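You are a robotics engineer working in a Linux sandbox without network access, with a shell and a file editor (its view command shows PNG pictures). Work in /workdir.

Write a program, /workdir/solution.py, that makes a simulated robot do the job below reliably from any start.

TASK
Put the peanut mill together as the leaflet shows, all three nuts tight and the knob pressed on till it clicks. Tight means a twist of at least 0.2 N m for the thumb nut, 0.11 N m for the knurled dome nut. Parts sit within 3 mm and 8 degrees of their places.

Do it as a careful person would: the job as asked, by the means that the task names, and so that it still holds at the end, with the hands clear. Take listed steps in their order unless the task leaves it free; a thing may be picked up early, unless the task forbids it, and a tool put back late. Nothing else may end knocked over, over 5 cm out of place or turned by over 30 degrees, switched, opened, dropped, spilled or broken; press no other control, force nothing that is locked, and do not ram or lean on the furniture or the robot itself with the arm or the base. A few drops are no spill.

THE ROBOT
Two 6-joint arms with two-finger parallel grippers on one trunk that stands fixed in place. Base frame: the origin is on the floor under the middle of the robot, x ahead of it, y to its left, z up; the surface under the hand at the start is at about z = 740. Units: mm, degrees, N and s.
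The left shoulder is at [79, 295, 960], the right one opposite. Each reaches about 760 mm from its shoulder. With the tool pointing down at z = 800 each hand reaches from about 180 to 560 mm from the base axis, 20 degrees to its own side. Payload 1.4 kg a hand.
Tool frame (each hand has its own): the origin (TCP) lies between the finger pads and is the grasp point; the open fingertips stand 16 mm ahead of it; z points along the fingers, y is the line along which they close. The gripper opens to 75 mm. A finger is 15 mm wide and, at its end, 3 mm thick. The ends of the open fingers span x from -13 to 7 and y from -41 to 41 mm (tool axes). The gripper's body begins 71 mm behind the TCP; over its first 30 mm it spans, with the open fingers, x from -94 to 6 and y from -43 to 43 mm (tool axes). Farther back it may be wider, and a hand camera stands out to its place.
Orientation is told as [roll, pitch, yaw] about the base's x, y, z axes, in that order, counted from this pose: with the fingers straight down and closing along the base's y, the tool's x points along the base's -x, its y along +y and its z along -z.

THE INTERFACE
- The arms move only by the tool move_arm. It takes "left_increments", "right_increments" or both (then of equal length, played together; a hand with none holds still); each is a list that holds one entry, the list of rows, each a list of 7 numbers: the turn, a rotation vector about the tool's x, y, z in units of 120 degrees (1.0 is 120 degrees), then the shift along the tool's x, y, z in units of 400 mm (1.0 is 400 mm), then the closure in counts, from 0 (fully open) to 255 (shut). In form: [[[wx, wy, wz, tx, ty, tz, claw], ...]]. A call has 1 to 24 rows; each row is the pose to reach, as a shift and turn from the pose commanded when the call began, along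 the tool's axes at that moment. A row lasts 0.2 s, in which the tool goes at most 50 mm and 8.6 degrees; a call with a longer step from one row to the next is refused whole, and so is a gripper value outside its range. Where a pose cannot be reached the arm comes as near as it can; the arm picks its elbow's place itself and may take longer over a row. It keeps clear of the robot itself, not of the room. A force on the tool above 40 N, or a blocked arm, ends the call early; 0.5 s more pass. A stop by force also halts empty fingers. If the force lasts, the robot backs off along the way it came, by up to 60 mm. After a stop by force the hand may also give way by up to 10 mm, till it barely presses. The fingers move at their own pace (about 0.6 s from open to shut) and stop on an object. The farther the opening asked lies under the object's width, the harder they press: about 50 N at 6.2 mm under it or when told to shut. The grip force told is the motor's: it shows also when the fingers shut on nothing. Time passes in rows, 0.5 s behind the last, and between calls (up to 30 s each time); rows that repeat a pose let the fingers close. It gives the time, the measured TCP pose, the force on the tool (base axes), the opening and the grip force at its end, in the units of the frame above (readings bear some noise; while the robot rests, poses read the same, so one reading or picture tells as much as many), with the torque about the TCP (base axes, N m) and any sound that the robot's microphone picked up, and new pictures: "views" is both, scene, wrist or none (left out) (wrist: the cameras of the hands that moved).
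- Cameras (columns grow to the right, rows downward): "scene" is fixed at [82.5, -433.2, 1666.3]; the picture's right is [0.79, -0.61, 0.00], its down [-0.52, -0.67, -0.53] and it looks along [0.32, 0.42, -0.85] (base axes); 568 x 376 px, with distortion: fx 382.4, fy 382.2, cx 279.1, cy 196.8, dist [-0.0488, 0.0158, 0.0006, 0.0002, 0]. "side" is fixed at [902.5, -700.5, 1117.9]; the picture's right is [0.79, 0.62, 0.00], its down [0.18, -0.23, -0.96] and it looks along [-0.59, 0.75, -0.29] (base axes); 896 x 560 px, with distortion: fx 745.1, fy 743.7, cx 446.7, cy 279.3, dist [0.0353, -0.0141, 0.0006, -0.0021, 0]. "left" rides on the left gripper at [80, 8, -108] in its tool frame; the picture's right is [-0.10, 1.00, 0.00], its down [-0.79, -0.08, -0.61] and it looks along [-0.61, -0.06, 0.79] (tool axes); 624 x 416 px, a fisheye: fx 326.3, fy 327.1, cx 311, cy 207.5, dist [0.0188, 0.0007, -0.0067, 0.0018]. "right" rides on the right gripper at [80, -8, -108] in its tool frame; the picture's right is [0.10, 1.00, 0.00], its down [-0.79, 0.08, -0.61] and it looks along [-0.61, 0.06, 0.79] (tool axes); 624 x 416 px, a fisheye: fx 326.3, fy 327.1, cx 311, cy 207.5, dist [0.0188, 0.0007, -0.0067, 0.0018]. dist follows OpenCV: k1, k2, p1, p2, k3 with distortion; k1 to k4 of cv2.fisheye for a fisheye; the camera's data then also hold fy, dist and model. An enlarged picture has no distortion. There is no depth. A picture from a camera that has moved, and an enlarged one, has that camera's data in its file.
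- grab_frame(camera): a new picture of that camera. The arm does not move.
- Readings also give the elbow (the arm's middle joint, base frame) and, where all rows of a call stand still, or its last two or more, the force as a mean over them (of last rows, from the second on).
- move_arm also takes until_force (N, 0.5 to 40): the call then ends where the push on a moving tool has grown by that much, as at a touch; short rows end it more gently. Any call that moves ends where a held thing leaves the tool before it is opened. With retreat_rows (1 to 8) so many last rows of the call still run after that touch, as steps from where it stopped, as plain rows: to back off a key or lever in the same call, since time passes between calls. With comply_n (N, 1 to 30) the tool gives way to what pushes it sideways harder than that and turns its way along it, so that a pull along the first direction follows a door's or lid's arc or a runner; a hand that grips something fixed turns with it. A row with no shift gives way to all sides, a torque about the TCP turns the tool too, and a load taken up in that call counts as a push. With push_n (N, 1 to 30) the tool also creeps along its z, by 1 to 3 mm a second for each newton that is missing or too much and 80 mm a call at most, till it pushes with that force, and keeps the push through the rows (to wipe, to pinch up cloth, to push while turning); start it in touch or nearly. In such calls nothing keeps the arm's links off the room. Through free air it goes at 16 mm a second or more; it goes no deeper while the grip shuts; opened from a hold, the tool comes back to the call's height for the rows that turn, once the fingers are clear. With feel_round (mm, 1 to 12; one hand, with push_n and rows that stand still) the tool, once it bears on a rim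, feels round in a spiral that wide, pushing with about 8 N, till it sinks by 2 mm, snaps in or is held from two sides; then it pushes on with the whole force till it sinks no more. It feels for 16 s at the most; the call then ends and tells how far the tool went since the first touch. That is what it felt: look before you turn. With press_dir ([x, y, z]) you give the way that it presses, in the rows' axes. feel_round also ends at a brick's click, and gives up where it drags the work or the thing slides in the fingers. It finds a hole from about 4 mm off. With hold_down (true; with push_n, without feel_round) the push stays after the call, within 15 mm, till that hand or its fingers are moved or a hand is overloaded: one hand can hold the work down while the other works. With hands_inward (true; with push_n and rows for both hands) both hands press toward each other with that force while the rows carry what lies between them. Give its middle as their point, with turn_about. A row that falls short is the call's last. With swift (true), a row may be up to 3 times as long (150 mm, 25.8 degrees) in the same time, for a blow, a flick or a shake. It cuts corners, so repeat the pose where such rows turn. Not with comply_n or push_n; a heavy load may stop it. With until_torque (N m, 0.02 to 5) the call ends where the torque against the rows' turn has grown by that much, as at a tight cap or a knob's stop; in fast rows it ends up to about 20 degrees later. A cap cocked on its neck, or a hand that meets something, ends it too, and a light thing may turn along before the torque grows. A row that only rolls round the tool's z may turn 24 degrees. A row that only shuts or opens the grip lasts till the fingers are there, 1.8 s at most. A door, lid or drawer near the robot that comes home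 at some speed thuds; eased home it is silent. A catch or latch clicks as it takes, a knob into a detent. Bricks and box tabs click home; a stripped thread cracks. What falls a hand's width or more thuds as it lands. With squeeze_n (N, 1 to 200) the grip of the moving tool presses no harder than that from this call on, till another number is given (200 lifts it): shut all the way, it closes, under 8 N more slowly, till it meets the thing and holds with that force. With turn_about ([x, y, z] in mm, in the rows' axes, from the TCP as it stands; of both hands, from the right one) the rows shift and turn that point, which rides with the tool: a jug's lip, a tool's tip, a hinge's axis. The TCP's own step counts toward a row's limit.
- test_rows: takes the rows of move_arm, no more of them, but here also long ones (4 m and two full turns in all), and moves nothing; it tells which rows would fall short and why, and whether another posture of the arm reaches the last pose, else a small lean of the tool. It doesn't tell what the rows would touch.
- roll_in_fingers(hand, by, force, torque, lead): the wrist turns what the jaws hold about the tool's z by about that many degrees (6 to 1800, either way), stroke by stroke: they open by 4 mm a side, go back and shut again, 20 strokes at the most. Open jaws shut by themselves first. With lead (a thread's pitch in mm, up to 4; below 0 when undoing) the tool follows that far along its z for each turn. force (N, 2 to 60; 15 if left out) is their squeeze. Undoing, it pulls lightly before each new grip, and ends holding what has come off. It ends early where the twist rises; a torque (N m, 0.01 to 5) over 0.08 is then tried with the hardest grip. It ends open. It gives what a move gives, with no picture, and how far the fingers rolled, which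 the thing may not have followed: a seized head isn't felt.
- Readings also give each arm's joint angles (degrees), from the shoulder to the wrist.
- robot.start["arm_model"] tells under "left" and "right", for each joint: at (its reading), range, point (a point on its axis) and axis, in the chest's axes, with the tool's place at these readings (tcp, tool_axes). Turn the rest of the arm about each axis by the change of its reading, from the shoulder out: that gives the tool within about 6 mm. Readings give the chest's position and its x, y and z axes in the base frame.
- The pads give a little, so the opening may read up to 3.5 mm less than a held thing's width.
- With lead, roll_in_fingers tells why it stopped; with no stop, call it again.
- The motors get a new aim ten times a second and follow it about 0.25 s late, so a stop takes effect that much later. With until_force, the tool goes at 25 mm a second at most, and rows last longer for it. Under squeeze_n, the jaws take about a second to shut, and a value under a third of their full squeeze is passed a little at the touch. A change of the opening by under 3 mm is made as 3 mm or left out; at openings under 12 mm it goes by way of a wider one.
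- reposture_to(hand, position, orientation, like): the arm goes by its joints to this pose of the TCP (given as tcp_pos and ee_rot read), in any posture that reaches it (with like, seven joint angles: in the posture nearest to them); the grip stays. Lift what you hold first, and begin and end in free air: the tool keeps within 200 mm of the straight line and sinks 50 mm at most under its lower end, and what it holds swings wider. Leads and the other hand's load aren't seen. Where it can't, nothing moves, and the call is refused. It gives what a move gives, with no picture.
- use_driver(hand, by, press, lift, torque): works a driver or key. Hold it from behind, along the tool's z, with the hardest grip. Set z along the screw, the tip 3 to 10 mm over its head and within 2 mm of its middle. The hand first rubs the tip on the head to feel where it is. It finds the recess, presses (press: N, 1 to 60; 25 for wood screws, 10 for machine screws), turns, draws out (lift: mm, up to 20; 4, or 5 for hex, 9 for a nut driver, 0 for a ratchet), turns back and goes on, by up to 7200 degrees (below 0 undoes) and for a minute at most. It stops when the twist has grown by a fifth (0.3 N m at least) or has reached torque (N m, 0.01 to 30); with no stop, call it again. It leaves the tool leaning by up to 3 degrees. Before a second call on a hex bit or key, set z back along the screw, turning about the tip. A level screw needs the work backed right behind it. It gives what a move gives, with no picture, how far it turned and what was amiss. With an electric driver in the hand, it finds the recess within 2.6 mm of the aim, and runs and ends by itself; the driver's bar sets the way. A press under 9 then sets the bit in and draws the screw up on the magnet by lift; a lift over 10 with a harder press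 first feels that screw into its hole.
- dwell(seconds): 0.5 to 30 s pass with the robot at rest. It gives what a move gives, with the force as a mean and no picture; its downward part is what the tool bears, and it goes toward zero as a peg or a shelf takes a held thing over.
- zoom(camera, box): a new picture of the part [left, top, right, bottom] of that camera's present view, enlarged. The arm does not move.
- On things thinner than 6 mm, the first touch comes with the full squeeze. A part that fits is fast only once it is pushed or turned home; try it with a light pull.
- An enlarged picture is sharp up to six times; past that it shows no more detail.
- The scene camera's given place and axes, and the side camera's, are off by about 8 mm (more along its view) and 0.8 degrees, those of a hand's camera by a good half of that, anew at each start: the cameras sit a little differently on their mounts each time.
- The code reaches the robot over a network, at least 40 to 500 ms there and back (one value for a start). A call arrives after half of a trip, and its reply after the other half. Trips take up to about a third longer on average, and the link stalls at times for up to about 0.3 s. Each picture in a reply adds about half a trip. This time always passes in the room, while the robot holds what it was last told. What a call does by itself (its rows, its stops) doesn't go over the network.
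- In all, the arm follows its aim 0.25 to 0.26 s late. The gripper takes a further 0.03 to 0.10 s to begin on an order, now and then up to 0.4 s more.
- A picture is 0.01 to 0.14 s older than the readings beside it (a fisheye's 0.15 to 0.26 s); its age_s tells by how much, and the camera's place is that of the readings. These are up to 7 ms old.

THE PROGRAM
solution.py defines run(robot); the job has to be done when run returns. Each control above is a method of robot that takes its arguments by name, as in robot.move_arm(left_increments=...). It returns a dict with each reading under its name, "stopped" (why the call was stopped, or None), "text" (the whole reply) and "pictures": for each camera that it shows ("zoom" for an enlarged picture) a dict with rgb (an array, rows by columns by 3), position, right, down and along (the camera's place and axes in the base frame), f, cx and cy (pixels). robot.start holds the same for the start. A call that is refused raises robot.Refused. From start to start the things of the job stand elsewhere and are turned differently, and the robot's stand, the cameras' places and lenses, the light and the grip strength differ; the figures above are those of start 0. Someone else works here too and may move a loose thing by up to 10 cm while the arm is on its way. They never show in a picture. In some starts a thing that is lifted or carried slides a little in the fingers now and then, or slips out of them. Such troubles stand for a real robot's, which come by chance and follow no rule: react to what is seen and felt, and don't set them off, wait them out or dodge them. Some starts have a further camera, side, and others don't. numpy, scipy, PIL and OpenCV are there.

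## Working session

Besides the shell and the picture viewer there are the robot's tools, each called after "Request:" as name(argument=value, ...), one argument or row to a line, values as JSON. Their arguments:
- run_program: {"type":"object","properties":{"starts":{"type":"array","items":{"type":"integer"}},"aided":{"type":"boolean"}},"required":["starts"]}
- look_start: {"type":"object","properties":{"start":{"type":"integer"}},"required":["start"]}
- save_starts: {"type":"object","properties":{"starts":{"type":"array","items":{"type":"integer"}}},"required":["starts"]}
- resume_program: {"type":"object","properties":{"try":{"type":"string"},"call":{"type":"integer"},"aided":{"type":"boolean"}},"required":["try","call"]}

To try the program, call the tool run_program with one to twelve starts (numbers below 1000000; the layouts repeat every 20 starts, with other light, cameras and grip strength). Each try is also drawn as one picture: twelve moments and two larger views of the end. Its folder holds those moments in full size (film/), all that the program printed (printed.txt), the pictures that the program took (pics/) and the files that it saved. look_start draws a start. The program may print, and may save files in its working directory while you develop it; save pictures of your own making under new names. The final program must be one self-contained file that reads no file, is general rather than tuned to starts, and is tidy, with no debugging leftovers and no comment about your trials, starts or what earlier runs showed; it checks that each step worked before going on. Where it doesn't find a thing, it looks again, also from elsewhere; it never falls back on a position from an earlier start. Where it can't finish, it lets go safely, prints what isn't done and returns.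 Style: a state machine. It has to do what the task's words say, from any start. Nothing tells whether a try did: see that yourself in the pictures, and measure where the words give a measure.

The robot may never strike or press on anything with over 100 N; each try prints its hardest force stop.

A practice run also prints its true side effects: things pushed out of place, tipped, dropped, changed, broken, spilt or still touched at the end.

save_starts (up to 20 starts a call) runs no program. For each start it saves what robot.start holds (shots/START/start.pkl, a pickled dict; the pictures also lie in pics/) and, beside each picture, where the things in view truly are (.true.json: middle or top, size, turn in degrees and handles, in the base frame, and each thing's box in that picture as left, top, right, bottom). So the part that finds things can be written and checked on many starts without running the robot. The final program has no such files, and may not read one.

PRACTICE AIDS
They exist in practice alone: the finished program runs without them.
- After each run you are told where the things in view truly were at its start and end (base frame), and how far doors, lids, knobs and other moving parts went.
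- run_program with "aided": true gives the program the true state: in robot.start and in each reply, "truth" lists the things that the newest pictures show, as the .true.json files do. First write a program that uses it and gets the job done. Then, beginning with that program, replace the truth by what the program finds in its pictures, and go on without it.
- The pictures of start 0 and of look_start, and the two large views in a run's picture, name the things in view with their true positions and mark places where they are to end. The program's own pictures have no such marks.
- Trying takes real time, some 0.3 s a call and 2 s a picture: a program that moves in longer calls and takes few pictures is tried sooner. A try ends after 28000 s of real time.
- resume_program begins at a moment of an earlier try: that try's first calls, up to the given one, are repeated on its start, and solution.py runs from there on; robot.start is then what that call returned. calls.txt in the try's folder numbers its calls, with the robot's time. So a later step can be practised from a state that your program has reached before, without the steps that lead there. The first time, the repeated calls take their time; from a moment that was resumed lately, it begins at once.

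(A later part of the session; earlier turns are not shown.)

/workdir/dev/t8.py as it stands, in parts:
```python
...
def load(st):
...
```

```bash
cd /workdir/dev && cat src/f_scene.py src/g_look.py x_common.py x_phys.py
```

```text
# ----------------------------------------------------------------------------
# What is known of the room, and ways through it.
# ----------------------------------------------------------------------------

TABLE = 740.0
CHEST = Shape([Slab(-100, 125, 720, 1, 700, 905), Slab(0, 115, 110, 1, 900, 1010, 300), Slab(0, 115, 110, 1, 900, 1010, -300)], pitch=30)


class Thing:
    def __init__(self, name, kind):
        self.name, self.kind, self.shape = name, kind, SHAPES[kind]
        self.T = None

    @property
    def middle(self):
        return apply(self.T, self.shape.middle)


def carried(T, balls):
    return np.c_[apply(T, balls[:, :3]), balls[:, 3]]


def arm_balls(arm, T):
    """Balls that cover the forearm and the wrist when the tool is at a pose."""
    elbow, wrist, _ = arm.links(arm.solve(T))
    centres = np.vstack([np.linspace(elbow, wrist[:3, 3], 5), apply(wrist, [(0, 0, WRIST), (-60, 0, WRIST)])])
    return np.c_[centres, np.full(len(centres), 44.0)]


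def room(balls, bodies, enough=40.0):
    """The smallest gap between balls and (shape, pose) pairs or the table, up to `enough`."""
    least = min(enough, (balls[:, 2] - balls[:, 3]).min() - TABLE)
    for shape, T in bodies:
        local = apply(inv(T), balls[:, :3])
        near = np.maximum(shape.low - local, local - shape.high).max(1) - balls[:, 3] < least + 4
        if near.any():
            least = min(least, (shape.distance(local[near]) - balls[near, 3]).min())
    return least


class Balls:
    """Balls as an obstacle."""

    def __init__(self, balls):
        self.balls = balls
        self.low, self.high = (balls[:, :3] - balls[:, 3:]).min(0), (balls[:, :3] + balls[:, 3:]).max(0)

    def distance(self, P):
        return (cdist(P, self.balls[:, :3]) - self.balls[:, 3]).min(1)


def arm_body(arm, T, opening=FULL_OPENING):
    """An arm as an obstacle for the other one."""
    hand = gripper_balls(round(opening))
    hand = np.vstack([hand[:-13:9], hand[-13:]]) + [0, 0, 0, 12]
    return Balls(np.vstack([carried(T, hand), arm_balls(arm, T) + [0, 0, 0, 12]])), np.eye(4)


class Scene:
    def __init__(self, robot):
        self.robot = robot
        self.arms = [Arm(robot, "left"), Arm(robot, "right")]
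        self.things = {}
        self.furniture = [(CHEST, np.eye(4))]

    def other(self, arm):
        return self.arms[arm is self.arms[0]]

    def bodies(self, *left_out):
        return [(t.shape, t.T) for t in self.things.values() if t.T is not None and t not in left_out]

    def obstacles(self, arm, *left_out):
        other = self.other(arm)
        load = [(other.held.shape, other.T @ other.grip)] if other.held and other.held not in left_out else []
        return self.bodies(*left_out) + self.furniture + [arm_body(other, other.T, other.opening)] + load

    def clearance(self, arm, T, obstacles, opening=None):
        """The gap round an arm, with what it holds, at a pose."""
        balls = [carried(T, gripper_balls(round(opening or arm.opening))), arm_balls(arm, T)]
        if arm.held:
            balls.append(carried(T @ arm.grip, arm.held.shape.balls))
        return room(np.vstack(balls), obstacles)

    def raised(self, arm, T, height):
        """A posture over a pose, drawn back as far as the arm's reach demands."""
        T = shifted(T, UP * max(height - T[2, 3], 0))
        back = -unit((T[:3, 3] - arm.shoulder) * [1, 1, 0])
        return next((arm.joints_for(shifted(T, back * d)) for d in (0, 15, -15, 30, -30, 60, -60, 100, 150)
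                     if arm.slack(shifted(T, back * d)) > 0), None)

    def passable(self, arm, route, obstacles, ends, margin):
        """Whether a route keeps the margin, which may shrink toward the gaps that its two ends have."""
        for here, there in zip(route, route[1:]):
            distance, angle = gap(arm.pose_at(here), arm.pose_at(there))
            count = int(max(distance / 16, angle / (6 * DEG))) + 1
            for k in sorted(range(1, count + 1), key=lambda k: k * 0.618 % 1):
                T = arm.pose_at(here + (there - here) * k / count)
                needed = min([margin] + [least - 1.5 + 0.12 * gap(T, end)[0] for end, least in ends])
                if self.clearance(arm, T, obstacles) < needed:
                    return False
        return True

    def route(self, arm, goal):
        obstacles = self.obstacles(arm)
        ends = [(T, self.clearance(arm, T, obstacles)) for T in (arm.T, goal)]
        lowest = min(arm.T[2, 3], goal[2, 3])
        detours = [[], [arm.joints_for(rest_pose(arm))]]
        for margin, detour, height in product((20, 9), detours, [0, *np.arange(lowest + 40, 1090, 40)]):
            vias = [self.raised(arm, T, height) for T in (arm.T, goal)]
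            if any(q is None for q in vias):
                continue
            route = [arm.q, vias[0], *detour, vias[1], arm.joints_for(goal)]
            route = [q for q, after in zip(route, route[1:]) if norm(q - after) > 0.01] + route[-1:]
            if self.passable(arm, route, obstacles, ends, margin):
                return route[1:] or route
        raise Trouble(f"no free way for the {arm.name} arm")

    def travel(self, arm, goal):
        stop = arm.sweep(self.route(arm, goal), 28.0 if arm.held else 42.0)
        if stop:
            raise Trouble(f"the {arm.name} arm was stopped on its way: {stop}")


def rest_pose(arm):
    return pose(tool_axes(0, 20 * DEG), [340, 370 * arm.side, 980])
# ----------------------------------------------------------------------------
# Looking with the hand cameras, and calibrating them and the arms.
# ----------------------------------------------------------------------------

PLAY = 0.15 * DEG, 0.9  # how far a calibrated tool may be from where it is reckoned


def view_pose(arm, target, distance, zenith, yaw, aside=20 * DEG):
    """The tool pose whose camera sees a target `aside` from the direction of the fingers."""
    R = tool_axes(yaw, zenith - aside)
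    return pose(R, target - distance * tool_axes(yaw, zenith)[:, 2] - R @ arm.mount[:3, 3])


def snap(scene, arm, centre=None, radius=0.0, frame=None):
    """A hand camera's view: all of it, or a ball in it enlarged."""
    if centre is None:
        picture = scene.robot.grab_frame(camera=arm.name)["pictures"][arm.name]
    else:
        local = apply(inv(arm.T @ arm.mount), centre)
        size = np.array(arm.lens["rgb"].shape[1::-1])
        half = np.clip(arm.lens["f"] * np.arctan(radius / norm(local)), size[0] / 12, size[1] / 2 - 1)
        middle = np.clip(lens_pixels(arm.lens, local), half, size - half)
        box = np.r_[middle - half, middle + half].round().astype(int).tolist()
        picture = scene.robot.zoom(camera=arm.name, box=box)["pictures"]["zoom"]
    arm.read = camera_pose(picture) @ inv(arm.told_mount)
    view = View(picture, frame or Frame(arm.T, *PLAY), arm.mount)
    other = scene.other(arm)
    view.hands = [(gripper_shape(round(arm.opening)), view.frame), (gripper_shape(round(other.opening)), Frame(other.T))]
    return view


def fit(views, placed, reaches, others=()):
    """Fits (shape, frame) pairs to pictures, looking ever less far for their edges. Returns the last matches."""
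    for reach in reaches:
        bodies = [(shape, frame.T) for shape, frame in placed] + list(others)
        outlines = [(view, frame, *view.outline(shape, frame.T, bodies)) for view in views for shape, frame in placed]
        matches = [Match(*outline, reach) for outline in outlines if len(outline[2]) > 7]
        if matches:
            adjust(matches, reach * np.array([0.4, 0.3, 0.22, 0.16]))
    return matches


def agreement(matches, frame=None):
    """The share of a frame's edge points that the pictures confirm, from 0 to 1."""
    trust = [m.residuals(0.3)[3] for m in matches if frame in (None, m.frame)]
    return float(np.concatenate(trust).mean() / 0.87) if trust else 0.0


def calibrate_camera(scene, arm):
    """Finds the camera's place on the gripper from the edges of the fingers."""
    tool, camera = Frame(np.eye(4)), Frame(arm.told_mount, 0.3 * DEG, 8.0)
    tips = lens_pixels(arm.lens, apply(inv(arm.told_mount), [0, 0, 0]))
    box = np.r_[tips - [150, 85], tips + [150, 85]].round().astype(int).tolist()
    shots = []
    for opening in (20, 48, FULL_OPENING):
        arm.jaws(opening)
        picture = scene.robot.zoom(camera=arm.name, box=box)["pictures"]["zoom"]
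        shots.append((View(picture, camera), *finger_edges(arm.opening)))
    patches = [Patch(view, np.zeros(3), 125, 0.7) for view, _, _ in shots]
    across = shift_grid((12, 12, 0), 0.6) @ camera.T[:3, :3].T
    depths = np.outer(np.arange(-24, 25, 2), camera.T[:3, 2])
    scores = np.array([sum(patch.scores(points + depth, tangents, across) for patch, (_, points, tangents) in zip(patches, shots))
                       for depth in depths])
    row, column = np.unravel_index(scores.argmax(), scores.shape)
    camera.T = shifted(camera.T, -depths[row] - across[column])
    for reach in (3, 2, 1.2, 0.8):
        matches = [Match(view, tool, points, tangents, reach, weight=3) for view, points, tangents in shots]
        adjust(matches, reach * np.array([0.4, 0.3, 0.2]))
    if agreement(matches) < 0.7:
        raise Trouble(f"the {arm.name} camera does not show its fingers clearly")
    arm.mount = camera.T


class Sighting:
    """Where one camera saw the stand, and how surely."""

    def __init__(self, arm, view, stand):
        view.frame = Frame(view.frame.T)
        start = search([view], stand.shape, [stand.T], (45, 45, 0), 2.5)[0][1]
        frame = Frame(start, 4 * DEG, 12.0, pivot=apply(start, [0, 0, 20]))
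        matches = fit([view], [(stand.shape, frame)], (10, 6, 3, 1.5))
        self.arm, self.q, self.seen = arm, arm.q, inv(view.frame.T) @ frame.T
        self.agreement = agreement(matches)
        spread = 4 * np.linalg.inv(information(matches, frame.T[:3, 3]) + 1e-6 * np.eye(6))
        self.weights = np.linalg.cholesky(np.linalg.inv(spread + np.diag(np.repeat([0.08 * DEG, 0.5], 3) ** 2))).T

    def stand_pose(self, errors=None):
        return self.arm.pose_at(self.q, errors) @ self.seen


def calibrate_arms(arms, sightings):
    """Sets the arms' errors so that all sightings show one stand, flat on the table. Returns its pose."""
    first = sightings[0].stand_pose()

    def unpack(x):
        stand = pose(rz(heading(first[:, 0]) + x[0] * DEG), [first[0, 3] + x[1], first[1, 3] + x[2], TABLE])
        return stand, {arm: arm.prior + ERROR_SIGMA * part for arm, part in zip(arms, x[3:].reshape(2, -1))}

    def misses(x):
        stand, errors = unpack(x)
        seen = [s.stand_pose(errors[s.arm]) for s in sightings]
        return np.concatenate([x[3:]] + [s.weights @ np.r_[rotvec(T[:3, :3] @ stand[:3, :3].T), (T - stand)[:3, 3]]
                                         for s, T in zip(sightings, seen)])

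    result = least_squares(misses, np.zeros(3 + 2 * len(ERROR_SIGMA)), max_nfev=8)
    stand, errors = unpack(least_squares(misses, result.x, loss="soft_l1", f_scale=2.0, max_nfev=8).x)
    for arm in arms:
        arm.errors = errors[arm]
    return stand
import os,pickle,time,sys,traceback
cv2.setNumThreads(1); MOCK=globals().get('MOCK')
np.set_printoptions(precision=2,suppress=True,linewidth=190,legacy='1.25')
START=int(os.getcwd().split('start')[-1].split('_')[0]) if 'start' in os.getcwd() else -1
NAMES={'mill stand':'stand','catch cup':'cup','mill deck':'deck','burr ring':'ring','burr shaft':'shaft','feed auger':'auger','seal ring':'seal','mill hopper':'hopper','hopper lid':'lid','crank spacer':'spacer','mill crank':'crank','thumb nut':'nut','knurled dome nut':'dome','crank knob':'knob','burr board':'board','crank board':'board'}
class Tap:
    """wraps robot: counts calls, keeps truth"""
    def __init__(s,robot):
        s.r=robot; s.start=robot.start; s.Refused=robot.Refused; s.n=0; s.nut=None; s.truth={}; s.time=0; s.log=open('calls.log','w'); s.take(robot.start)
    def take(s,r):
        s.time=r.get('time_s',s.time)
        for t in r.get('truth') or []:
            n=NAMES.get(t['name'],t['name'])
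            if n=='board': n='board_l' if 'burr' in t['name'] else 'board_r'
            if n=='nut':
                old={k:norm(np.array(v['centre'])-t['centre']) for k,v in s.truth.items() if k.startswith('nut')}
                n=min(old,key=old.get) if old and min(old.values())<2 else getattr(s,'nut',None) or ('nut_l' if t['centre'][1]>s.mid(r) else 'nut_r')
            s.truth[n]=t
    def mid(s,r):
        for t in list(r['truth'])+list(s.truth.values()):
            if t['name']=='mill stand': return t['centre'][1]
        return 0
    def __getattr__(s,k):
        def f(**kw):
            r=getattr(s.r,k)(**kw); s.n+=1; s.take(r)
            extra=[l for l in r['text'].split('\n') if not l.startswith(('left_','right_','chest','time_s','left joints','right joints'))]
            h='left' if 'left_increments' in kw or kw.get('hand')=='left' else 'right'
            if k not in('zoom','grab_frame'):
                print(s.n,r.get('time_s'),k,h[0],{a:(len(b[0]) if 'incr' in a else b) for a,b in kw.items()},r[h+'_tcp_pos'],r[h+'_ee_rot'],'F',r[h+'_contact_force'],'M',r[h+'_moment'],r[h+'_opening'],r[h+'_grasp_force'],r['stopped'] or '',' / '.join(extra),file=s.log,flush=True)
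            s.extra=extra
            return r
        return f
def true_pose(t):
    sh=SHAPES[NAMES[t['name']]]; R=rz(t['yaw']*DEG); c=np.array(t['centre'])-R@sh.middle; c[2]=t['foot_top_z'][0]; return pose(R,c)
def brief(t): return f"{t['centre']} yaw {t['yaw']} tilt {t['tilt']} z {t['foot_top_z']}"
def overlay(name,matches):
    ims=[]
    for v in {id(m.view):m.view for m in matches}.values():
        im=(255*(v.rgb/255)**0.75).astype(np.uint8)
        for m in matches:
            if m.view is v:
                W,_,_,tr=m.residuals(0.3)
                for u,t in zip(v.project(W),tr): cv2.circle(im,(int(u[0]*16),int(u[1]*16)),12,(0,255,255) if t>0.4 else (255,0,255),-1,cv2.LINE_AA,4)
        ims.append(cv2.copyMakeBorder(im[::-1,::-1],0,max(0,624-im.shape[0]),0,0,0)[:624])
    if ims: cv2.imwrite(name+'.jpg',np.hstack(ims)[...,::-1])
def setup(robot):
    R=Tap(robot); sc=Scene(R); 
    def sync(names=None):
        for n,t in R.truth.items():
            if names is None or n in names: sc.things.setdefault(n,Thing(n,NAMES[t['name']])).T=true_pose(t)
    sync(); st=sc.things['stand']; f=f'/workdir/dev/cal/{START}.pkl'
    if os.path.exists(f):
        for a,(e,m) in zip(sc.arms,pickle.load(open(f,'rb'))): a.errors,a.mount=e,m
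        return R,sc,sync
    S=[]
    for a in sc.arms: sc.travel(a,rest_pose(a))
    for a in sc.arms:
        X=st.T[:3,3]+[0,0,35]; az=heading(X-a.shoulder)
        for i,(d,zen,da) in enumerate([(330,45,0),(300,45,35),(280,60,20),(280,60,-20),(300,45,-35),(300,32,0)]):
            T=next((T for k in range(0,30,4) for T in [view_pose(a,X,d+k,(zen+k/2)*DEG,az+da*DEG*(1-k/50))] if a.slack(T)>0 and sc.clearance(a,T,sc.obstacles(a))>20),None)
            if T is None: print('skip',i); continue
            sc.travel(a,T)
            if i==0 and not MOCK: t0=time.process_time(); calibrate_camera(sc,a); print('mount',(inv(a.told_mount)@a.mount)[:3,3],time.process_time()-t0)
            a.note(R.dwell(seconds=0.5)); t0=time.process_time()
            s=Sighting(a,snap(sc,a,X,135),st); S.append(s); st.T=calibrate_arms(sc.arms,S)
            print(a.name,i,round(s.agreement,2),st.T[:3,3],round(heading(st.T[:,0])/DEG,2),round(time.process_time()-t0,1))
        sc.travel(a,rest_pose(a))
    for s in S: T=s.stand_pose(); print('  res',rotvec(T[:3,:3]@st.T[:3,:3].T)/DEG,(T-st.T)[:3,3])
    G=true_pose(R.truth['stand']); dy=wrap(heading(G[:,0])-heading(st.T[:,0]),np.pi); W=pose(rz(dy),G[:3,3]-rz(dy)@st.T[:3,3])
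    for a in sc.arms:
        a.errors[2:5]=apply(W,a.shoulder+a.errors[2:5])-a.shoulder; a.errors[5]+=dy; print(a.errors[:2]/DEG,a.errors[2:5],a.errors[5:]/DEG)
    if not MOCK: pickle.dump([(a.errors,a.mount) for a in sc.arms],open(f,'wb'))
    sync()
    return R,sc,sync
def grasp_at(P,yaw,tilt,low,pad=(0,9)):
    A=tool_axes(yaw,tilt); c=np.array([pad[0],0,pad[1]]); depth=max(-(A@(np.array(k)-c))[2] for k in ((7,0,16),(-3.5,0,16)))
    return pose(A,P+UP*(low+depth)-A@c)
def back(T,d): return shifted(T,-d*T[:3,2])
def see(R,sc,a,n,tag,rad=45,P=None):
    snap(sc,a,apply(a.T,[0,0,10]) if P is None else P,rad); print(tag,R.n,n,brief(R.truth[n]),'open',a.opening,'F',a.force)
def drag(R,sc,sync):
    st=sc.things['stand']; a=sc.arms[1]; P=min((apply(st.T,[x,0,0]) for x in POSTS),key=lambda p:norm(p-a.shoulder))
    G=grasp_at(P,heading(P-a.shoulder),35*DEG,24,(-2,3)); print('clear',sc.clearance(a,G,sc.obstacles(a),40),a.slack(G))
    a.jaws(40); sc.travel(a,shifted(G,[0,0,100])); a.settle(G); a.jaws(0); see(R,sc,a,'stand','gripped',90)
    d=unit(P-st.T[:3,3])
    for k in (5,10,15,20,30,45,70):
        print(k,a.line(shifted(G,d*k),4),a.miss(shifted(G,d*k))[3:],a.force)
    see(R,sc,a,'stand','dragged',90); G=shifted(G,d*70); P=P+d*70
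    for k in (10,20,35):
        H=about(P,rz(k*DEG))@G; print(k,a.line(H,4),a.miss(H)[:3]/DEG,a.miss(H)[3:],a.reply['right_moment']); see(R,sc,a,'stand','turned',90)
    a.jaws(40); a.line(shifted(a.T,[0,0,110]))
def nut(R,sc,sync):
    st=sc.things['stand']; a=sc.arms[0]; o=sc.arms[1]; R.nut='nut_l'; n=sc.things['nut_l']; P=n.T[:3,3]; th=35*DEG
    G=grasp_at(P,heading(P-a.shoulder),th,3,(1,10.5)); print('clear',sc.clearance(a,G,sc.obstacles(a),45),a.slack(G))
    a.jaws(45); sc.travel(a,back(G,50)); v=snap(sc,a,n.middle,30); T=search([v],n.shape,[n.T],(8,8,0),0.5)[0][1]; F=Frame(T,0.3*DEG,[5,5,0.5]); M=fit([v],[(n.shape,F)],(2,1)); overlay('pre',M)
    T=a.T@inv(v.frame.T)@F.T; print('seen',T[:3,3]-P,agreement(M)); G=shifted(G,T[:3,3]-P)
    a.settle(G); a.jaws(0); a.held,a.grip=n,inv(a.T)@T; n.T=None; a.line(shifted(G,[0,0,50])); see(R,sc,a,'nut_l','lifted',25)
    Q=min((apply(st.T,[x,0,116]) for x in POSTS),key=lambda p:norm(p-a.shoulder)); q=apply(inv(st.T),Q)
    H=grasp_at(Q,heading(Q-a.shoulder),th,3,(1,10.5)); yaw=heading((H@a.grip)[:,0]); sc.travel(a,shifted(H,[0,0,14]))
    V=next(T for da in (80,70,60,50) for d in (280,250,320) for T in [view_pose(o,Q,d,65*DEG,heading(Q-a.shoulder)+da*DEG)] if o.slack(T)>0 and sc.clearance(o,T,sc.obstacles(o))>15); sc.travel(o,V)
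    def measure(tag,wide=False):
        vs=[snap(sc,b,Q,30) for b in (a,o)]; T0=a.T
        if wide: vs+=[snap(sc,b,st.middle,120,v.frame) for b,v in zip((a,o),vs)]
        Fs=Frame(st.T,0.1*DEG,1); Fn=Frame(a.T@a.grip,2*DEG,1.5,parent=vs[0].frame); M=fit(vs,[(st.shape,Fs),(n.shape,Fn)],(4,2,1)); overlay(tag,M)
        a.grip=inv(vs[0].frame.T)@Fn.T; S=T0@inv(vs[0].frame.T)@Fs.T; rel=inv(Fs.T)@Fn.T
        print(tag,R.n,'rel',rel[:3,3]-q,'axis',rel[:2,2]/DEG,round(agreement(M,Fs),2),round(agreement(M,Fn),2),'S',S[:3,3],brief(R.truth['nut_l']),'F',a.force)
        return lambda z:pose(rz(yaw),apply(S,q)+UP*z)@inv(a.grip)
    goal=measure('m0',True); a.settle(goal(4),0.4); goal=measure('m1'); a.settle(goal(2),0.4)
    for z in (0,-2,-4,-7,-10,-14):
        a.line(goal(z),3); m=a.miss(goal(z)); print(z,m[3:],a.force)
        if m[5]>-1.5: a.make_up(m,False)
        if m[5]<-7: break
    measure('m2'); base=goal(z); axis=(base@a.grip)[:3,3]
    def stroke(a0,a1,dz):
        a.play([a.aim(a.joints_for(shifted(about(axis,rz(k*DEG))@base,UP*dz))) for k in np.linspace(a0,a1,int(abs(a1-a0)/7)+2)[1:]]); print('  stroke',a.T[2,3].round(1),a.force,a.reply['left_moment'],R.extra)
    stroke(0,-40,0); z0=a.T[2,3]-base[2,3]
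    for i in range(5):
        stroke(-40,-40,z0); a.jaws(40); stroke(-40,40,z0); a.jaws(0); stroke(40,-40,z0-5); z0=a.T[2,3]-base[2,3]; snap(sc,o,Q,25); print(R.n,brief(R.truth['nut_l']),brief(R.truth['stand']))
    stroke(-40,-40,z0+10); snap(sc,o,Q,25); print('pulled',R.n,brief(R.truth['nut_l'])); stroke(-40,-40,z0); a.jaws(45); a.line(shifted(a.T,[0,0,60]))
def deck(R,sc,sync):
    a=sc.arms[0]; d=sc.things['deck']; P=d.T[:3,3]
    def best(c,op): return max(((min(sc.clearance(a,T,sc.obstacles(a,d),op),sc.clearance(a,shifted(T,[0,0,30]),sc.obstacles(a,d),op),12)+min(a.slack(T),.2),i,T) for i,T in enumerate(c) if min(a.slack(T),a.slack(shifted(T,[0,0,50])))>0))
    c,i,G=best([grasp_at(P,y*DEG,t*DEG,11.5,(2,12)) for y in range(-60,61,10) for t in (35,40)],26); print(c,i)
    a.jaws(18); sc.travel(a,shifted(G,[0,0,30])); a.settle(shifted(G,[0,0,14])); a.settle(G); see(R,sc,a,'deck','in'); a.jaws(60); see(R,sc,a,'deck','spread'); print(a.reply['left_grasp_force'])
    print(a.line(shifted(G,[0,0,30]),5),a.miss(G)); see(R,sc,a,'deck','lifted',80); a.note(R.dwell(seconds=10)); see(R,sc,a,'deck','later',80); a.line(G,5); a.jaws(18); a.line(shifted(G,[0,0,45])); see(R,sc,a,'deck','left'); sync(['deck'])
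    c,i,G=best([grasp_at(apply(d.T,[x,0,0]),heading(d.T[:,0])+y*DEG,t*DEG,11.5,(2,12)) for y in (90,-90) for x in (-55,55) for t in (35,40)],75); print(c,i)
    a.jaws(75); sc.travel(a,shifted(G,[0,0,30])); a.settle(shifted(G,[0,0,14])); v=snap(sc,a,d.middle,100); F=Frame(d.T,0.5*DEG,2); M=fit([v],[(d.shape,F)],(4,2,1),sc.bodies(d)); overlay('deck',M); G=a.T@inv(v.frame.T)@F.T@inv(d.T)@G
    a.settle(shifted(G,[0,0,12])); a.settle(G); a.jaws(0); see(R,sc,a,'deck','gripped',80)
    print(a.line(shifted(G,[0,0,30]),5),a.miss(G)); see(R,sc,a,'deck','lifted',80); a.note(R.dwell(seconds=10)); see(R,sc,a,'deck','later',80); a.line(G,5); a.jaws(75); a.line(shifted(G,[0,0,45])); see(R,sc,a,'deck','left')
def seal(R,sc,sync):
    a=sc.arms[0]
    for name,low,pad,op in (('seal',-3,(2,12.5),70),('cup',22,(-2,3),72),('auger',8,(0,9),40),('ring',9,(1,10.5),56),('shaft',65,(-2,3),30)):
        t=sc.things[name]; P=t.T[:3,3]
        c,i,G=max((min(sc.clearance(a,T,sc.obstacles(a,t),op),4)-abs(y)/100,y,T) for y in range(-60,61,10) for T in [grasp_at(P,y*DEG,30*DEG,low,pad)] if a.slack(T)>0 and a.slack(back(T,50))>0); print(name,c,i)
        a.jaws(op); sc.travel(a,back(G,50)); v=snap(sc,a,t.middle,t.shape.radius+12); T=search([v],t.shape,[t.T],(8,8,0),0.6)[0][1]; F=Frame(T,0.3*DEG,[5,5,0.5]); M=fit([v],[(t.shape,F)],(2,1)); overlay('pre'+name,M)
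        T=a.T@inv(v.frame.T)@F.T; print('seen',T[:3,3]-P,agreement(M)); G=shifted(G,T[:3,3]-P); a.settle(G)
        for f in (4,10,20,200)[:3 if name=='cup' else 4]: a.jaws(0,f); print(f,a.opening,a.reply['left_grasp_force'],R.extra)
        a.line(shifted(G,[0,0,25]),5); see(R,sc,a,name,'lifted',50); a.settle(shifted(G,[0,0,12])); a.line(G,3); a.jaws(op); a.line(back(G,60)); see(R,sc,a,name,'left',50,t.middle)
def run(robot):
  try:
    R,sc,sync=setup(robot)
    {9:nut,6:drag,1:deck,15:seal,17:nut}[START](R,sc,sync)
  except Exception: print(''.join(traceback.format_exc().splitlines(True)[-7:]))
```

```bash
cd /workdir/dev && cat mock.py lib.py build.py mont.py; ls /workdir /workdir/shots | head -60
```

```text
"""crude stand-in robot: catches Python errors and planning failures before a real try. usage: mock.py START..."""
import sys,os,glob,json,pickle,runpy,time,traceback
import numpy as np,cv2
from scipy.spatial.transform import Rotation
sys.path.insert(0,'/workdir/dev'); import kin
COL=dict(stand=(170,45,35),hopper=(170,45,35),cup=(150,130,105),deck=(175,160,140),ring=(60,55,55),shaft=(120,105,95),auger=(215,195,160),seal=(40,65,125),nut=(170,120,20),lid=(225,210,180),spacer=(50,130,55),crank=(45,40,40),dome=(200,190,180),knob=(150,90,35),board=(205,160,100))
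class Mock:
    class Refused(Exception): pass
    def __init__(s,G,n):
        s.G=G; S=pickle.load(open(f'/workdir/shots/{n}/start.pkl','rb')); s.t=0; s.T={h:kin.read_pose(S,h) for h in kin.SIDE}; s.cmd=dict(s.T); s.op={h:75. for h in s.T}; s.held={}
        s.lens={h:S['pictures'][h] for h in s.T}; s.M={h:kin.inv(s.T[h])@G['camera_pose'](s.lens[h]) for h in s.T}
        seen={(t['name'],tuple(t['centre'])):t for f in glob.glob(f'/workdir/shots/{n}/pics/*.true.json') for t in json.load(open(f))['things']}
        s.things=[dict(t=t,kind=G['NAMES'][t['name']],T=G['true_pose'](t)) for t in seen.values()]
        f=f'/workdir/dev/poses/{n%20}.pkl'
        if os.path.exists(f): s.things=pickle.load(open(f,'rb'))
        for t in s.things: t['shape']=G['SHAPES'][t['kind']]
        s.start={**S,'truth':s.truth()}; s.pics=0
    def truth(s):
        A=s.G['apply']
        return [dict(t['t'],centre=A(t['T'],t['shape'].middle).round(1).tolist(),yaw=round(np.degrees(s.G['heading'](t['T'][:,0])),1),foot_top_z=[round(t['T'][2,3],1),0],T=t['T']) for t in s.things]
    def reply(s,**k):
        r=dict(stopped=None,time_s=round(s.t,1),text='',pictures={}); r.update(k)
        for h,T in s.T.items(): r.update({h+'_tcp_pos':T[:3,3].round(2).tolist(),h+'_ee_rot':Rotation.from_matrix(T[:3,:3]@kin.DOWN).as_euler('xyz',degrees=True).round(2).tolist(),h+'_opening':s.op[h],h+'_contact_force':(0.6*(T-s.cmd[h])[:3,3]).tolist(),h+'_moment':[0,0,0],h+'_grasp_force':30*(h in s.held)})
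        return r
    def dwell(s,seconds): s.t+=seconds+.5; return s.reply()
    def move_arm(s,**k):
        G=s.G; n=0
        for h in s.T:
            if h+'_increments' not in k: continue
            rows=k[h+'_increments'][0]; P=s.cmd[h]; n=len(rows); assert 1<=n<=24
            for r in rows:
                T=s.cmd[h]@kin.pose(kin.rot(np.radians(120)*np.array(r[:3])),400*np.array(r[3:6])); d,a=G['gap'](P,T); P=T; f=3 if k.get('swift') else 1
                if d>50*f or np.degrees(a)>8.6*f or not 0<=r[6]<=255: raise s.Refused(f'step {d} {np.degrees(a)} {r[6]}')
                q=kin.ik(h,T)
                if q is None or any(q<kin.Q_LO) or any(q>kin.Q_HI): print('MOCK unreachable',h,T[:3,3])
            z0=s.T[h][2,3]; s.cmd[h]=T; T=T.copy(); op=75*(1-rows[-1][6]/255)
            if h in s.held and op>s.op[h]+.5: del s.held[h]
            if h in s.held:
                t,g=s.held[h]; oth=[(o['shape'],o['T']) for o in s.things if o is not t]
                if 'MOCK_FLOOR' in G:
                    T[2,3]+=max(0,G['MOCK_FLOOR'](s,t,T@g))
                t['T']=T@g
            else:
                if op<s.op[h]:
                    ys=np.arange(-s.op[h]/2,s.op[h]/2,.25); Pn=np.array([[(x,y,z) for y in ys] for x,z in((3,14),(0,8),(0,0))])
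                    for t in s.things:
                        ins=(t['shape'].distance(G['apply'](kin.inv(t['T'])@T,Pn))<0).any(0)
                        if ins.any() and np.ptp(ys[ins])>op and 'board' not in t['kind']:
                            op=np.ptp(ys[ins]); g=kin.inv(T)@t['T']; g[1,3]-=(ys[ins][0]+ys[ins][-1])/2; s.held[h]=(t,g); break
                s.op[h]=op
            s.T[h]=T
        s.t+=0.8+0.2*n; return s.reply()
    def render(s,h,p):
        G=s.G; C=s.T[h]@s.M[h]; p=dict(p,position=C[:3,3],right=C[:3,0],down=C[:3,1],along=C[:3,2]); im=np.full(p['rgb'].shape,(160,110,60),np.uint8); B=kin.inv(C); polys=[]
        for t in s.things+[dict(shape=G['gripper_shape'](s.op[h]),T=s.T[h],kind='g')]:
            for b in t['shape'].bodies[:6]:
                E=b.creases(2)+(b.silhouettes(G['apply'](kin.inv(t['T']),C[:3,3]),1) if t['kind']!='g' else []); P=G['apply'](B@t['T'],G['join_edges'](E)[0])
                if P[:,2].min()>5: polys.append((P[:,2].mean()+(999 if 'board' in t['kind'] else 150 if t['kind']=='stand' else 0),G['lens_pixels'](p,P),COL.get(t['kind'].split()[-1],(30,28,26))))
        for _,u,c in sorted(polys,key=lambda a:-a[0]): cv2.fillConvexPoly(im,cv2.convexHull((np.clip(u,-9999,9999)*16).astype(np.int32)),c,cv2.LINE_AA,4)
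        p['rgb']=im; s.t+=0.6; s.pics+=1; return p
    def grab_frame(s,camera): return dict(pictures={camera:s.render(camera,s.lens[camera])},text='',truth=s.truth())
    def zoom(s,camera,box):
        L=s.lens[camera]; assert box[0]>=0 and box[1]>=0 and box[2]<=624 and box[3]<=416,box
        u=(np.array(box,float).reshape(2,2)-[L['cx'],L['cy']])/L['f']; r=np.linalg.norm(u,axis=1,keepdims=True); u=u*np.tan(r)/r; f=624/np.ptp(u,axis=0).max(); c=312-f*u.mean(0)
        return dict(pictures={'zoom':s.render(camera,dict(f=f,cx=c[0],cy=c[1],rgb=np.zeros((624,624,3))))},text='',truth=s.truth())
if __name__=='__main__':
  for n in map(int,sys.argv[1:]):
    d=f'/tmp/mock/start{n}'; os.makedirs(d,exist_ok=True); os.chdir(d); G={'MOCK':True,'__name__':'solution'}; exec(compile(open('/workdir/solution.py').read(),'solution.py','exec'),G); m=Mock(G,n); t0=time.time()
    try: G['run'](m)
    except Exception: print(''.join(traceback.format_exc().splitlines(True)[-7:]))
    print('mock',n,'sim',round(m.t),'pics',m.pics,'cpu',round(time.time()-t0))
import glob,sys,pickle,time,os
sys.path.insert(0,'/workdir/dev')
for _f in sorted(glob.glob('/workdir/dev/src/*.py')): exec(compile(open(_f).read(),_f,'exec'))
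from mont import mont
import kin
np.set_printoptions(precision=2,suppress=True,linewidth=190)
NAMES={'mill stand':'stand','catch cup':'cup','mill deck':'deck','burr ring':'ring','burr shaft':'shaft','feed auger':'auger','seal ring':'seal','mill hopper':'hopper','hopper lid':'lid','crank spacer':'spacer','mill crank':'crank','thumb nut':'nut','knurled dome nut':'dome','crank knob':'knob','burr board':'board','crank board':'board'}
def true_things(truth):
    out=[]
    for t in truth:
        n=NAMES.get(t['name'])
        if n in SHAPES and t['tilt']==0:
            R=rz(t['yaw']*DEG); c=np.array(t['centre'])-R@SHAPES[n].middle; c[2]=t['foot_top_z'][0]
            out.append((n,pose(R,c)))
    return out
def draw(view,items,scale=1,others=()):
    im=cv2.resize(view.rgb,None,fx=scale,fy=scale,interpolation=cv2.INTER_CUBIC) if scale!=1 else view.rgb.copy()
    for shape,T in items:
        P,_=view.outline(shape,T,others)
        for u in (view.project(apply(T,P))+0.5)*scale-0.5: cv2.circle(im,(int(u[0]*16),int(u[1]*16)),14,(0,255,255),-1,cv2.LINE_AA,4)
    return im
import glob,sys
parts=[open(f).read().strip('\n') for f in sorted(glob.glob('/workdir/dev/src/*.py'))]+[open('/workdir/dev/'+f).read() for f in sys.argv[1:]]
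open('/workdir/solution.py','w').write('\n\n\n'.join(parts)+'\n')
compile(open('/workdir/solution.py').read(),'solution.py','exec')
import cv2,numpy as np
def mont(ims,cols,size,out='/workdir/m.png',labels=None):
    T=[]
    for i,im in enumerate(ims):
        s=min(size[0]/im.shape[1],size[1]/im.shape[0]); a=cv2.resize(im,None,fx=s,fy=s,interpolation=cv2.INTER_AREA if s<1 else cv2.INTER_CUBIC)
        c=np.zeros((size[1],size[0],3),np.uint8); a=a[:size[1],:size[0]]; c[:a.shape[0],:a.shape[1]]=a
        if labels: cv2.putText(c,str(labels[i]),(3,14),0,0.5,(255,255,0),1,cv2.LINE_AA)
        T.append(c)
    while len(T)%cols: T.append(np.zeros_like(T[0]))
    cv2.imwrite(out,np.vstack([np.hstack(T[i:i+cols]) for i in range(0,len(T),cols)])[:,:,::-1])
/workdir:
dev
m.png
m2.png
pics
runs
shots
solution.py
start0
tab.py

/workdir/shots:
0
1
10
11
12
13
14
15
16
17
18
19
2
3
4
5
6
7
8
9
```

View /workdir/start0/pics/000_side.png

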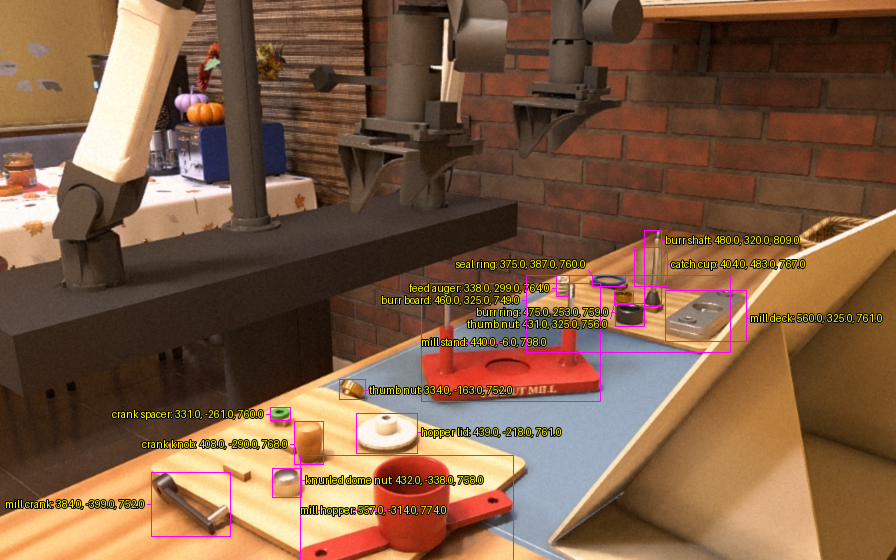

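View /workdir/start0/pics/000_scene.png

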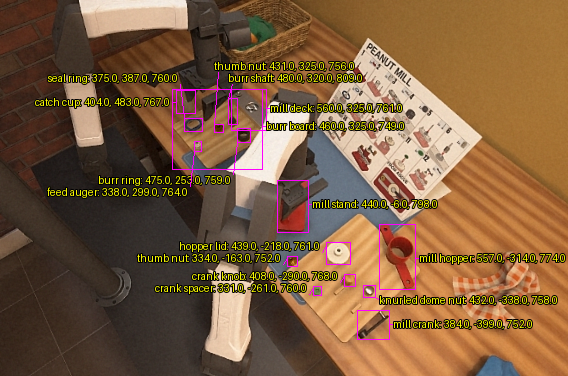

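```bash
cd /workdir && ls runs/011_start9 runs/011_start9/pics | head -80; cut -c1-330 runs/011_start9/calls.log | tail -32; python3 -c "
import json
d=json.load(open('shots/1/pics/000_scene.true.json'))
print(d.keys())
for t in d['things']: print(t)
"
```

```text
runs/011_start9:
calls.log
calls.txt
film
film.png
m0.jpg
m1.jpg
m2.jpg
pics
pre.jpg
printed.txt
solution.py

runs/011_start9/pics:
000_left.json
000_left.png
000_right.json
000_right.png
000_scene.json
000_scene.png
000_side.json
000_side.png
006_zoom.json
006_zoom.png
008_zoom.json
008_zoom.png
011_zoom.json
011_zoom.png
013_zoom.json
013_zoom.png
017_zoom.json
017_zoom.png
021_zoom.json
021_zoom.png
024_zoom.json
024_zoom.png
028_zoom.json
028_zoom.png
032_zoom.json
032_zoom.png
037_zoom.json
037_zoom.png
039_zoom.json
039_zoom.png
042_zoom.json
042_zoom.png
044_zoom.json
044_zoom.png
048_zoom.json
048_zoom.png
052_zoom.json
052_zoom.png
055_zoom.json
055_zoom.png
059_zoom.json
059_zoom.png
063_zoom.json
063_zoom.png
068_zoom.json
068_zoom.png
076_zoom.json
076_zoom.png
080_zoom.json
080_zoom.png
081_zoom.json
081_zoom.png
082_zoom.json
082_zoom.png
083_zoom.json
083_zoom.png
091_zoom.json
091_zoom.png
093_zoom.json
093_zoom.png
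107_zoom.json
107_zoom.png
108_zoom.json
108_zoom.png
52 79.3 move_arm r {'right_increments': 13} [337.8, -369.5, 976.8] [-0.8, -17.2, -2.2] F [2.6, 0.1, 1.3] M [-0.05, 0.05, -0.04] 74.5 0.0  
53 80.8 move_arm l {'left_increments': 2, 'squeeze_n': 200} [348.7, 373.3, 981.1] [1.4, -21.7, -3.0] F [-1.4, -1.0, -0.5] M [0.0, -0.01, 0.0] 45.0 0.1  
54 83.7 move_arm l {'left_increments': 10} [494.5, 191.9, 819.8] [1.9, -37.8, -17.4] F [0.5, -0.3, 1.5] M [-0.01, -0.01, -0.03] 45.0 0.1  
56 86.2 move_arm l {'left_increments': 5} [518.6, 187.0, 775.7] [1.8, -37.4, -17.2] F [-1.0, -0.6, 1.3] M [0.02, 0.06, -0.01] 45.0 0.0  
57 87.2 move_arm l {'left_increments': 1} [518.9, 183.6, 775.4] [1.8, -37.4, -17.3] F [-1.7, 0.6, -0.2] M [0.03, 0.03, -0.01] 45.0 0.1  
58 88.3 move_arm l {'left_increments': 1} [518.8, 184.2, 774.5] [1.8, -37.4, -17.3] F [-0.7, 0.8, 0.6] M [0.01, 0.03, -0.04] 45.0 0.0  
59 89.8 move_arm l {'left_increments': 2, 'squeeze_n': 200} [519.3, 184.7, 774.8] [1.8, -37.5, -17.3] F [-0.8, 0.6, 0.0] M [-0.02, -0.03, 0.02] 25.1 52.2  
60 91.6 move_arm l {'left_increments': 5} [515.9, 185.4, 816.1] [1.7, -36.4, -17.2] F [0.1, 0.3, -1.8] M [-0.03, -0.02, -0.01] 25.1 52.3  
62 96.9 move_arm l {'left_increments': 18} [517.9, -84.7, 901.6] [1.5, -37.6, -42.7] F [-5.6, 5.1, -0.3] M [0.0, -0.01, -0.06] 25.1 52.2  
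63 99.5 move_arm r {'right_increments': 9} [429.6, -156.6, 946.6] [1.5, -42.8, 36.7] F [-1.7, -1.3, -0.9] M [0.04, 0.0, -0.03] 74.5 0.1  
68 103.0 move_arm l {'left_increments': 1} [515.6, -84.9, 887.3] [0.6, -37.4, -42.3] F [10.6, -8.2, 0.1] M [0.02, 0.05, 0.06] 25.1 51.7  
69 104.0 move_arm l {'left_increments': 1} [516.3, -86.9, 892.7] [0.7, -37.7, -42.4] F [3.4, -1.7, -0.6] M [-0.01, -0.04, -0.04] 25.1 51.8  
70 105.2 move_arm l {'left_increments': 1} [517.2, -86.8, 891.2] [0.5, -37.9, -42.2] F [9.1, -8.0, 1.1] M [0.13, -0.01, -0.03] 25.1 51.9  
71 106.2 move_arm l {'left_increments': 1} [515.3, -87.7, 889.2] [0.5, -37.7, -42.3] F [0.0, -0.9, -0.6] M [0.03, 0.01, 0.0] 25.1 52.1  
72 107.2 move_arm l {'left_increments': 1} [515.9, -87.8, 888.7] [0.6, -37.9, -42.7] F [1.7, -1.1, -0.5] M [0.0, 0.03, -0.03] 25.1 51.9  
73 108.2 move_arm l {'left_increments': 1} [515.6, -87.3, 888.7] [0.6, -37.9, -42.6] F [0.4, 0.8, -1.3] M [0.03, 0.01, -0.03] 25.1 51.8  
76 110.4 move_arm l {'left_increments': 1} [516.4, -87.3, 892.1] [0.9, -38.0, -42.7] F [-0.4, 1.7, -1.0] M [-0.03, -0.02, 0.05] 25.1 51.6  
77 111.5 move_arm l {'left_increments': 1} [516.4, -88.1, 892.6] [0.9, -38.2, -42.8] F [6.0, -5.5, 1.4] M [0.05, 0.05, -0.01] 25.1 52.0  
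78 112.5 move_arm l {'left_increments': 1} [515.4, -86.4, 886.6] [1.0, -37.8, -42.7] F [-2.4, 2.7, -1.6] M [-0.03, -0.06, 0.0] 25.1 51.3  
79 113.5 move_arm l {'left_increments': 1} [518.1, -87.7, 894.4] [1.0, -38.4, -42.7] F [4.0, -4.2, -0.3] M [-0.04, -0.04, 0.04] 25.1 52.0  
80 114.7 move_arm l {'left_increments': 1} [516.6, -85.3, 886.6] [1.0, -37.7, -42.6] F [-8.9, 7.0, -1.9] M [-0.09, -0.03, 0.02] 25.1 51.6  
81 115.8 move_arm l {'left_increments': 1} [516.2, -88.4, 891.8] [1.1, -38.0, -42.8] F [0.9, -0.8, -0.8] M [-0.04, -0.03, 0.01] 25.1 51.6  
82 117.5 move_arm l {'left_increments': 4} [514.9, -87.4, 886.3] [1.1, -37.7, -42.8] F [5.8, -3.5, 1.2] M [0.06, 0.08, -0.03] 25.1 52.2  
83 118.5 move_arm l {'left_increments': 1} [515.8, -86.8, 885.7] [1.0, -37.6, -42.7] F [-3.0, 3.2, -0.5] M [-0.02, -0.01, -0.01] 25.1 51.8  
84 119.5 move_arm l {'left_increments': 1} [517.3, -86.9, 884.8] [1.1, -38.2, -42.7] F [-7.2, 6.5, -1.1] M [-0.04, 0.0, 0.0] 25.1 52.0  
85 121.2 move_arm l {'left_increments': 4} [517.4, -87.1, 884.7] [1.1, -38.2, -42.7] F [-2.5, 1.5, 1.5] M [-0.03, 0.05, -0.02] 25.1 52.1  
86 122.2 move_arm l {'left_increments': 1} [517.0, -87.3, 885.3] [1.1, -38.4, -42.7] F [6.3, -6.1, 3.1] M [0.11, 0.16, 0.0] 25.1 51.5  
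89 125.4 move_arm l {'left_increments': 6} [521.7, -87.6, 877.6] [4.0, -37.3, -84.0] F [-10.3, 7.0, -1.0] M [-0.11, -0.08, 0.0] 25.1 52.0  
90 126.5 move_arm l {'left_increments': 1} [522.4, -86.5, 876.7] [3.6, -37.0, -83.7] F [-7.7, 4.3, -1.8] M [-0.12, -0.2, 0.08] 25.1 51.9  
91 127.9 move_arm l {'left_increments': 2, 'squeeze_n': 200} [524.2, -88.4, 881.1] [4.2, -37.6, -84.3] F [-1.3, 1.5, -1.1] M [0.03, 0.0, 0.06] 40.0 0.1  
92 130.9 move_arm l {'left_increments': 12} [517.5, -91.5, 883.2] [-1.1, -38.2, -16.8] F [-2.8, 2.8, -1.0] M [-0.01, -0.02, -0.03] 40.0 0.0  left hand out of reach, approached as far as the arm can: row 11 (row 11: the arm would meet the other arm; short by 1.0 mm and 9.0 degrees)
93 132.4 move_arm l {'left_increments': 2, 'squeeze_n': 200} [518.2, -90.0, 882.8] [-0.2, -38.3, -17.2] F [-1.3, 1.8, 0.6] M [-0.02, -0.01, 0.03] 25.0 52.0  
dict_keys(['time_s', 'things'])
{'name': 'mill stand', 'centre': [482.0, 93.0, 798.0], 'size': [200.0, 110.0, 116.0], 'yaw': -134.0, 'tilt': 0, 'foot_top_z': [740.0, 856.0], 'box': [250, 169, 332, 227]}
{'name': 'catch cup', 'centre': [508.0, 520.0, 767.0], 'size': [52.0, 52.0, 54.0], 'yaw': -15.0, 'tilt': 0, 'foot_top_z': [740.0, 794.0], 'box': [412, 128, 435, 155]}
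{'name': 'mill deck', 'centre': [610.0, 375.0, 761.0], 'size': [180.0, 56.0, 24.0], 'yaw': -90.0, 'tilt': 0, 'foot_top_z': [749.0, 773.0], 'box': [376, 167, 440, 211]}
{'name': 'burr ring', 'centre': [478.0, 342.0, 759.0], 'size': [40.0, 40.0, 20.0], 'yaw': -108.0, 'tilt': 0, 'foot_top_z': [749.0, 769.0], 'box': [359, 153, 375, 168]}
{'name': 'burr shaft', 'centre': [530.0, 370.0, 809.0], 'size': [25.0, 25.0, 121.0], 'yaw': -90.0, 'tilt': 0, 'foot_top_z': [749.0, 870.0], 'box': [383, 141, 397, 173]}
{'name': 'feed auger', 'centre': [405.0, 315.0, 764.0], 'size': [21.0, 20.0, 30.0], 'yaw': 28.0, 'tilt': 0, 'foot_top_z': [749.0, 779.0], 'box': [340, 141, 348, 152]}
{'name': 'seal ring', 'centre': [425.0, 437.0, 760.0], 'size': [54.0, 54.0, 4.0], 'yaw': -90.0, 'tilt': 0, 'foot_top_z': [758.0, 762.0], 'box': [372, 129, 391, 143]}
{'name': 'mill hopper', 'centre': [607.0, -225.0, 774.0], 'size': [178.0, 61.0, 51.0], 'yaw': -90.0, 'tilt': 0, 'foot_top_z': [749.0, 800.0], 'box': [160, 278, 236, 325]}
{'name': 'hopper lid', 'centre': [488.0, -186.0, 761.0], 'size': [60.0, 60.0, 24.0], 'yaw': -132.0, 'tilt': 0, 'foot_top_z': [749.0, 773.0], 'box': [180, 239, 206, 262]}
{'name': 'crank spacer', 'centre': [405.0, -205.0, 760.0], 'size': [20.0, 20.0, 5.0], 'yaw': -90.0, 'tilt': 0, 'foot_top_z': [758.0, 763.0], 'box': [167, 224, 176, 231]}
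{'name': 'mill crank', 'centre': [418.0, -283.0, 760.0], 'size': [88.0, 23.0, 23.0], 'yaw': 41.0, 'tilt': 0, 'foot_top_z': [749.0, 772.0], 'box': [126, 238, 161, 255]}
{'name': 'thumb nut', 'centre': [487.0, 276.0, 756.0], 'size': [27.0, 27.0, 15.0], 'yaw': 169.0, 'tilt': 0, 'foot_top_z': [749.0, 764.0], 'box': [345, 167, 355, 178]}
{'name': 'thumb nut', 'centre': [376.0, -136.0, 756.0], 'size': [27.0, 27.0, 15.0], 'yaw': 78.0, 'tilt': 0, 'foot_top_z': [749.0, 764.0], 'box': [187, 203, 198, 213]}
{'name': 'knurled dome nut', 'centre': [607.0, -409.0, 749.0], 'size': [24.0, 24.0, 18.0], 'yaw': 89.0, 'tilt': 0, 'foot_top_z': [740.0, 758.0], 'box': [113, 337, 127, 350]}
{'name': 'crank knob', 'centre': [558.0, -368.0, 759.0], 'size': [27.0, 27.0, 37.0], 'yaw': -44.0, 'tilt': 0, 'foot_top_z': [740.0, 777.0], 'box': [121, 305, 136, 319]}
{'name': 'burr board', 'centre': [510.0, 375.0, 749.0], 'size': [220.0, 280.0, 19.0], 'yaw': -90.0, 'tilt': 0, 'foot_top_z': [740.0, 759.0], 'box': [323, 123, 446, 220]}
```

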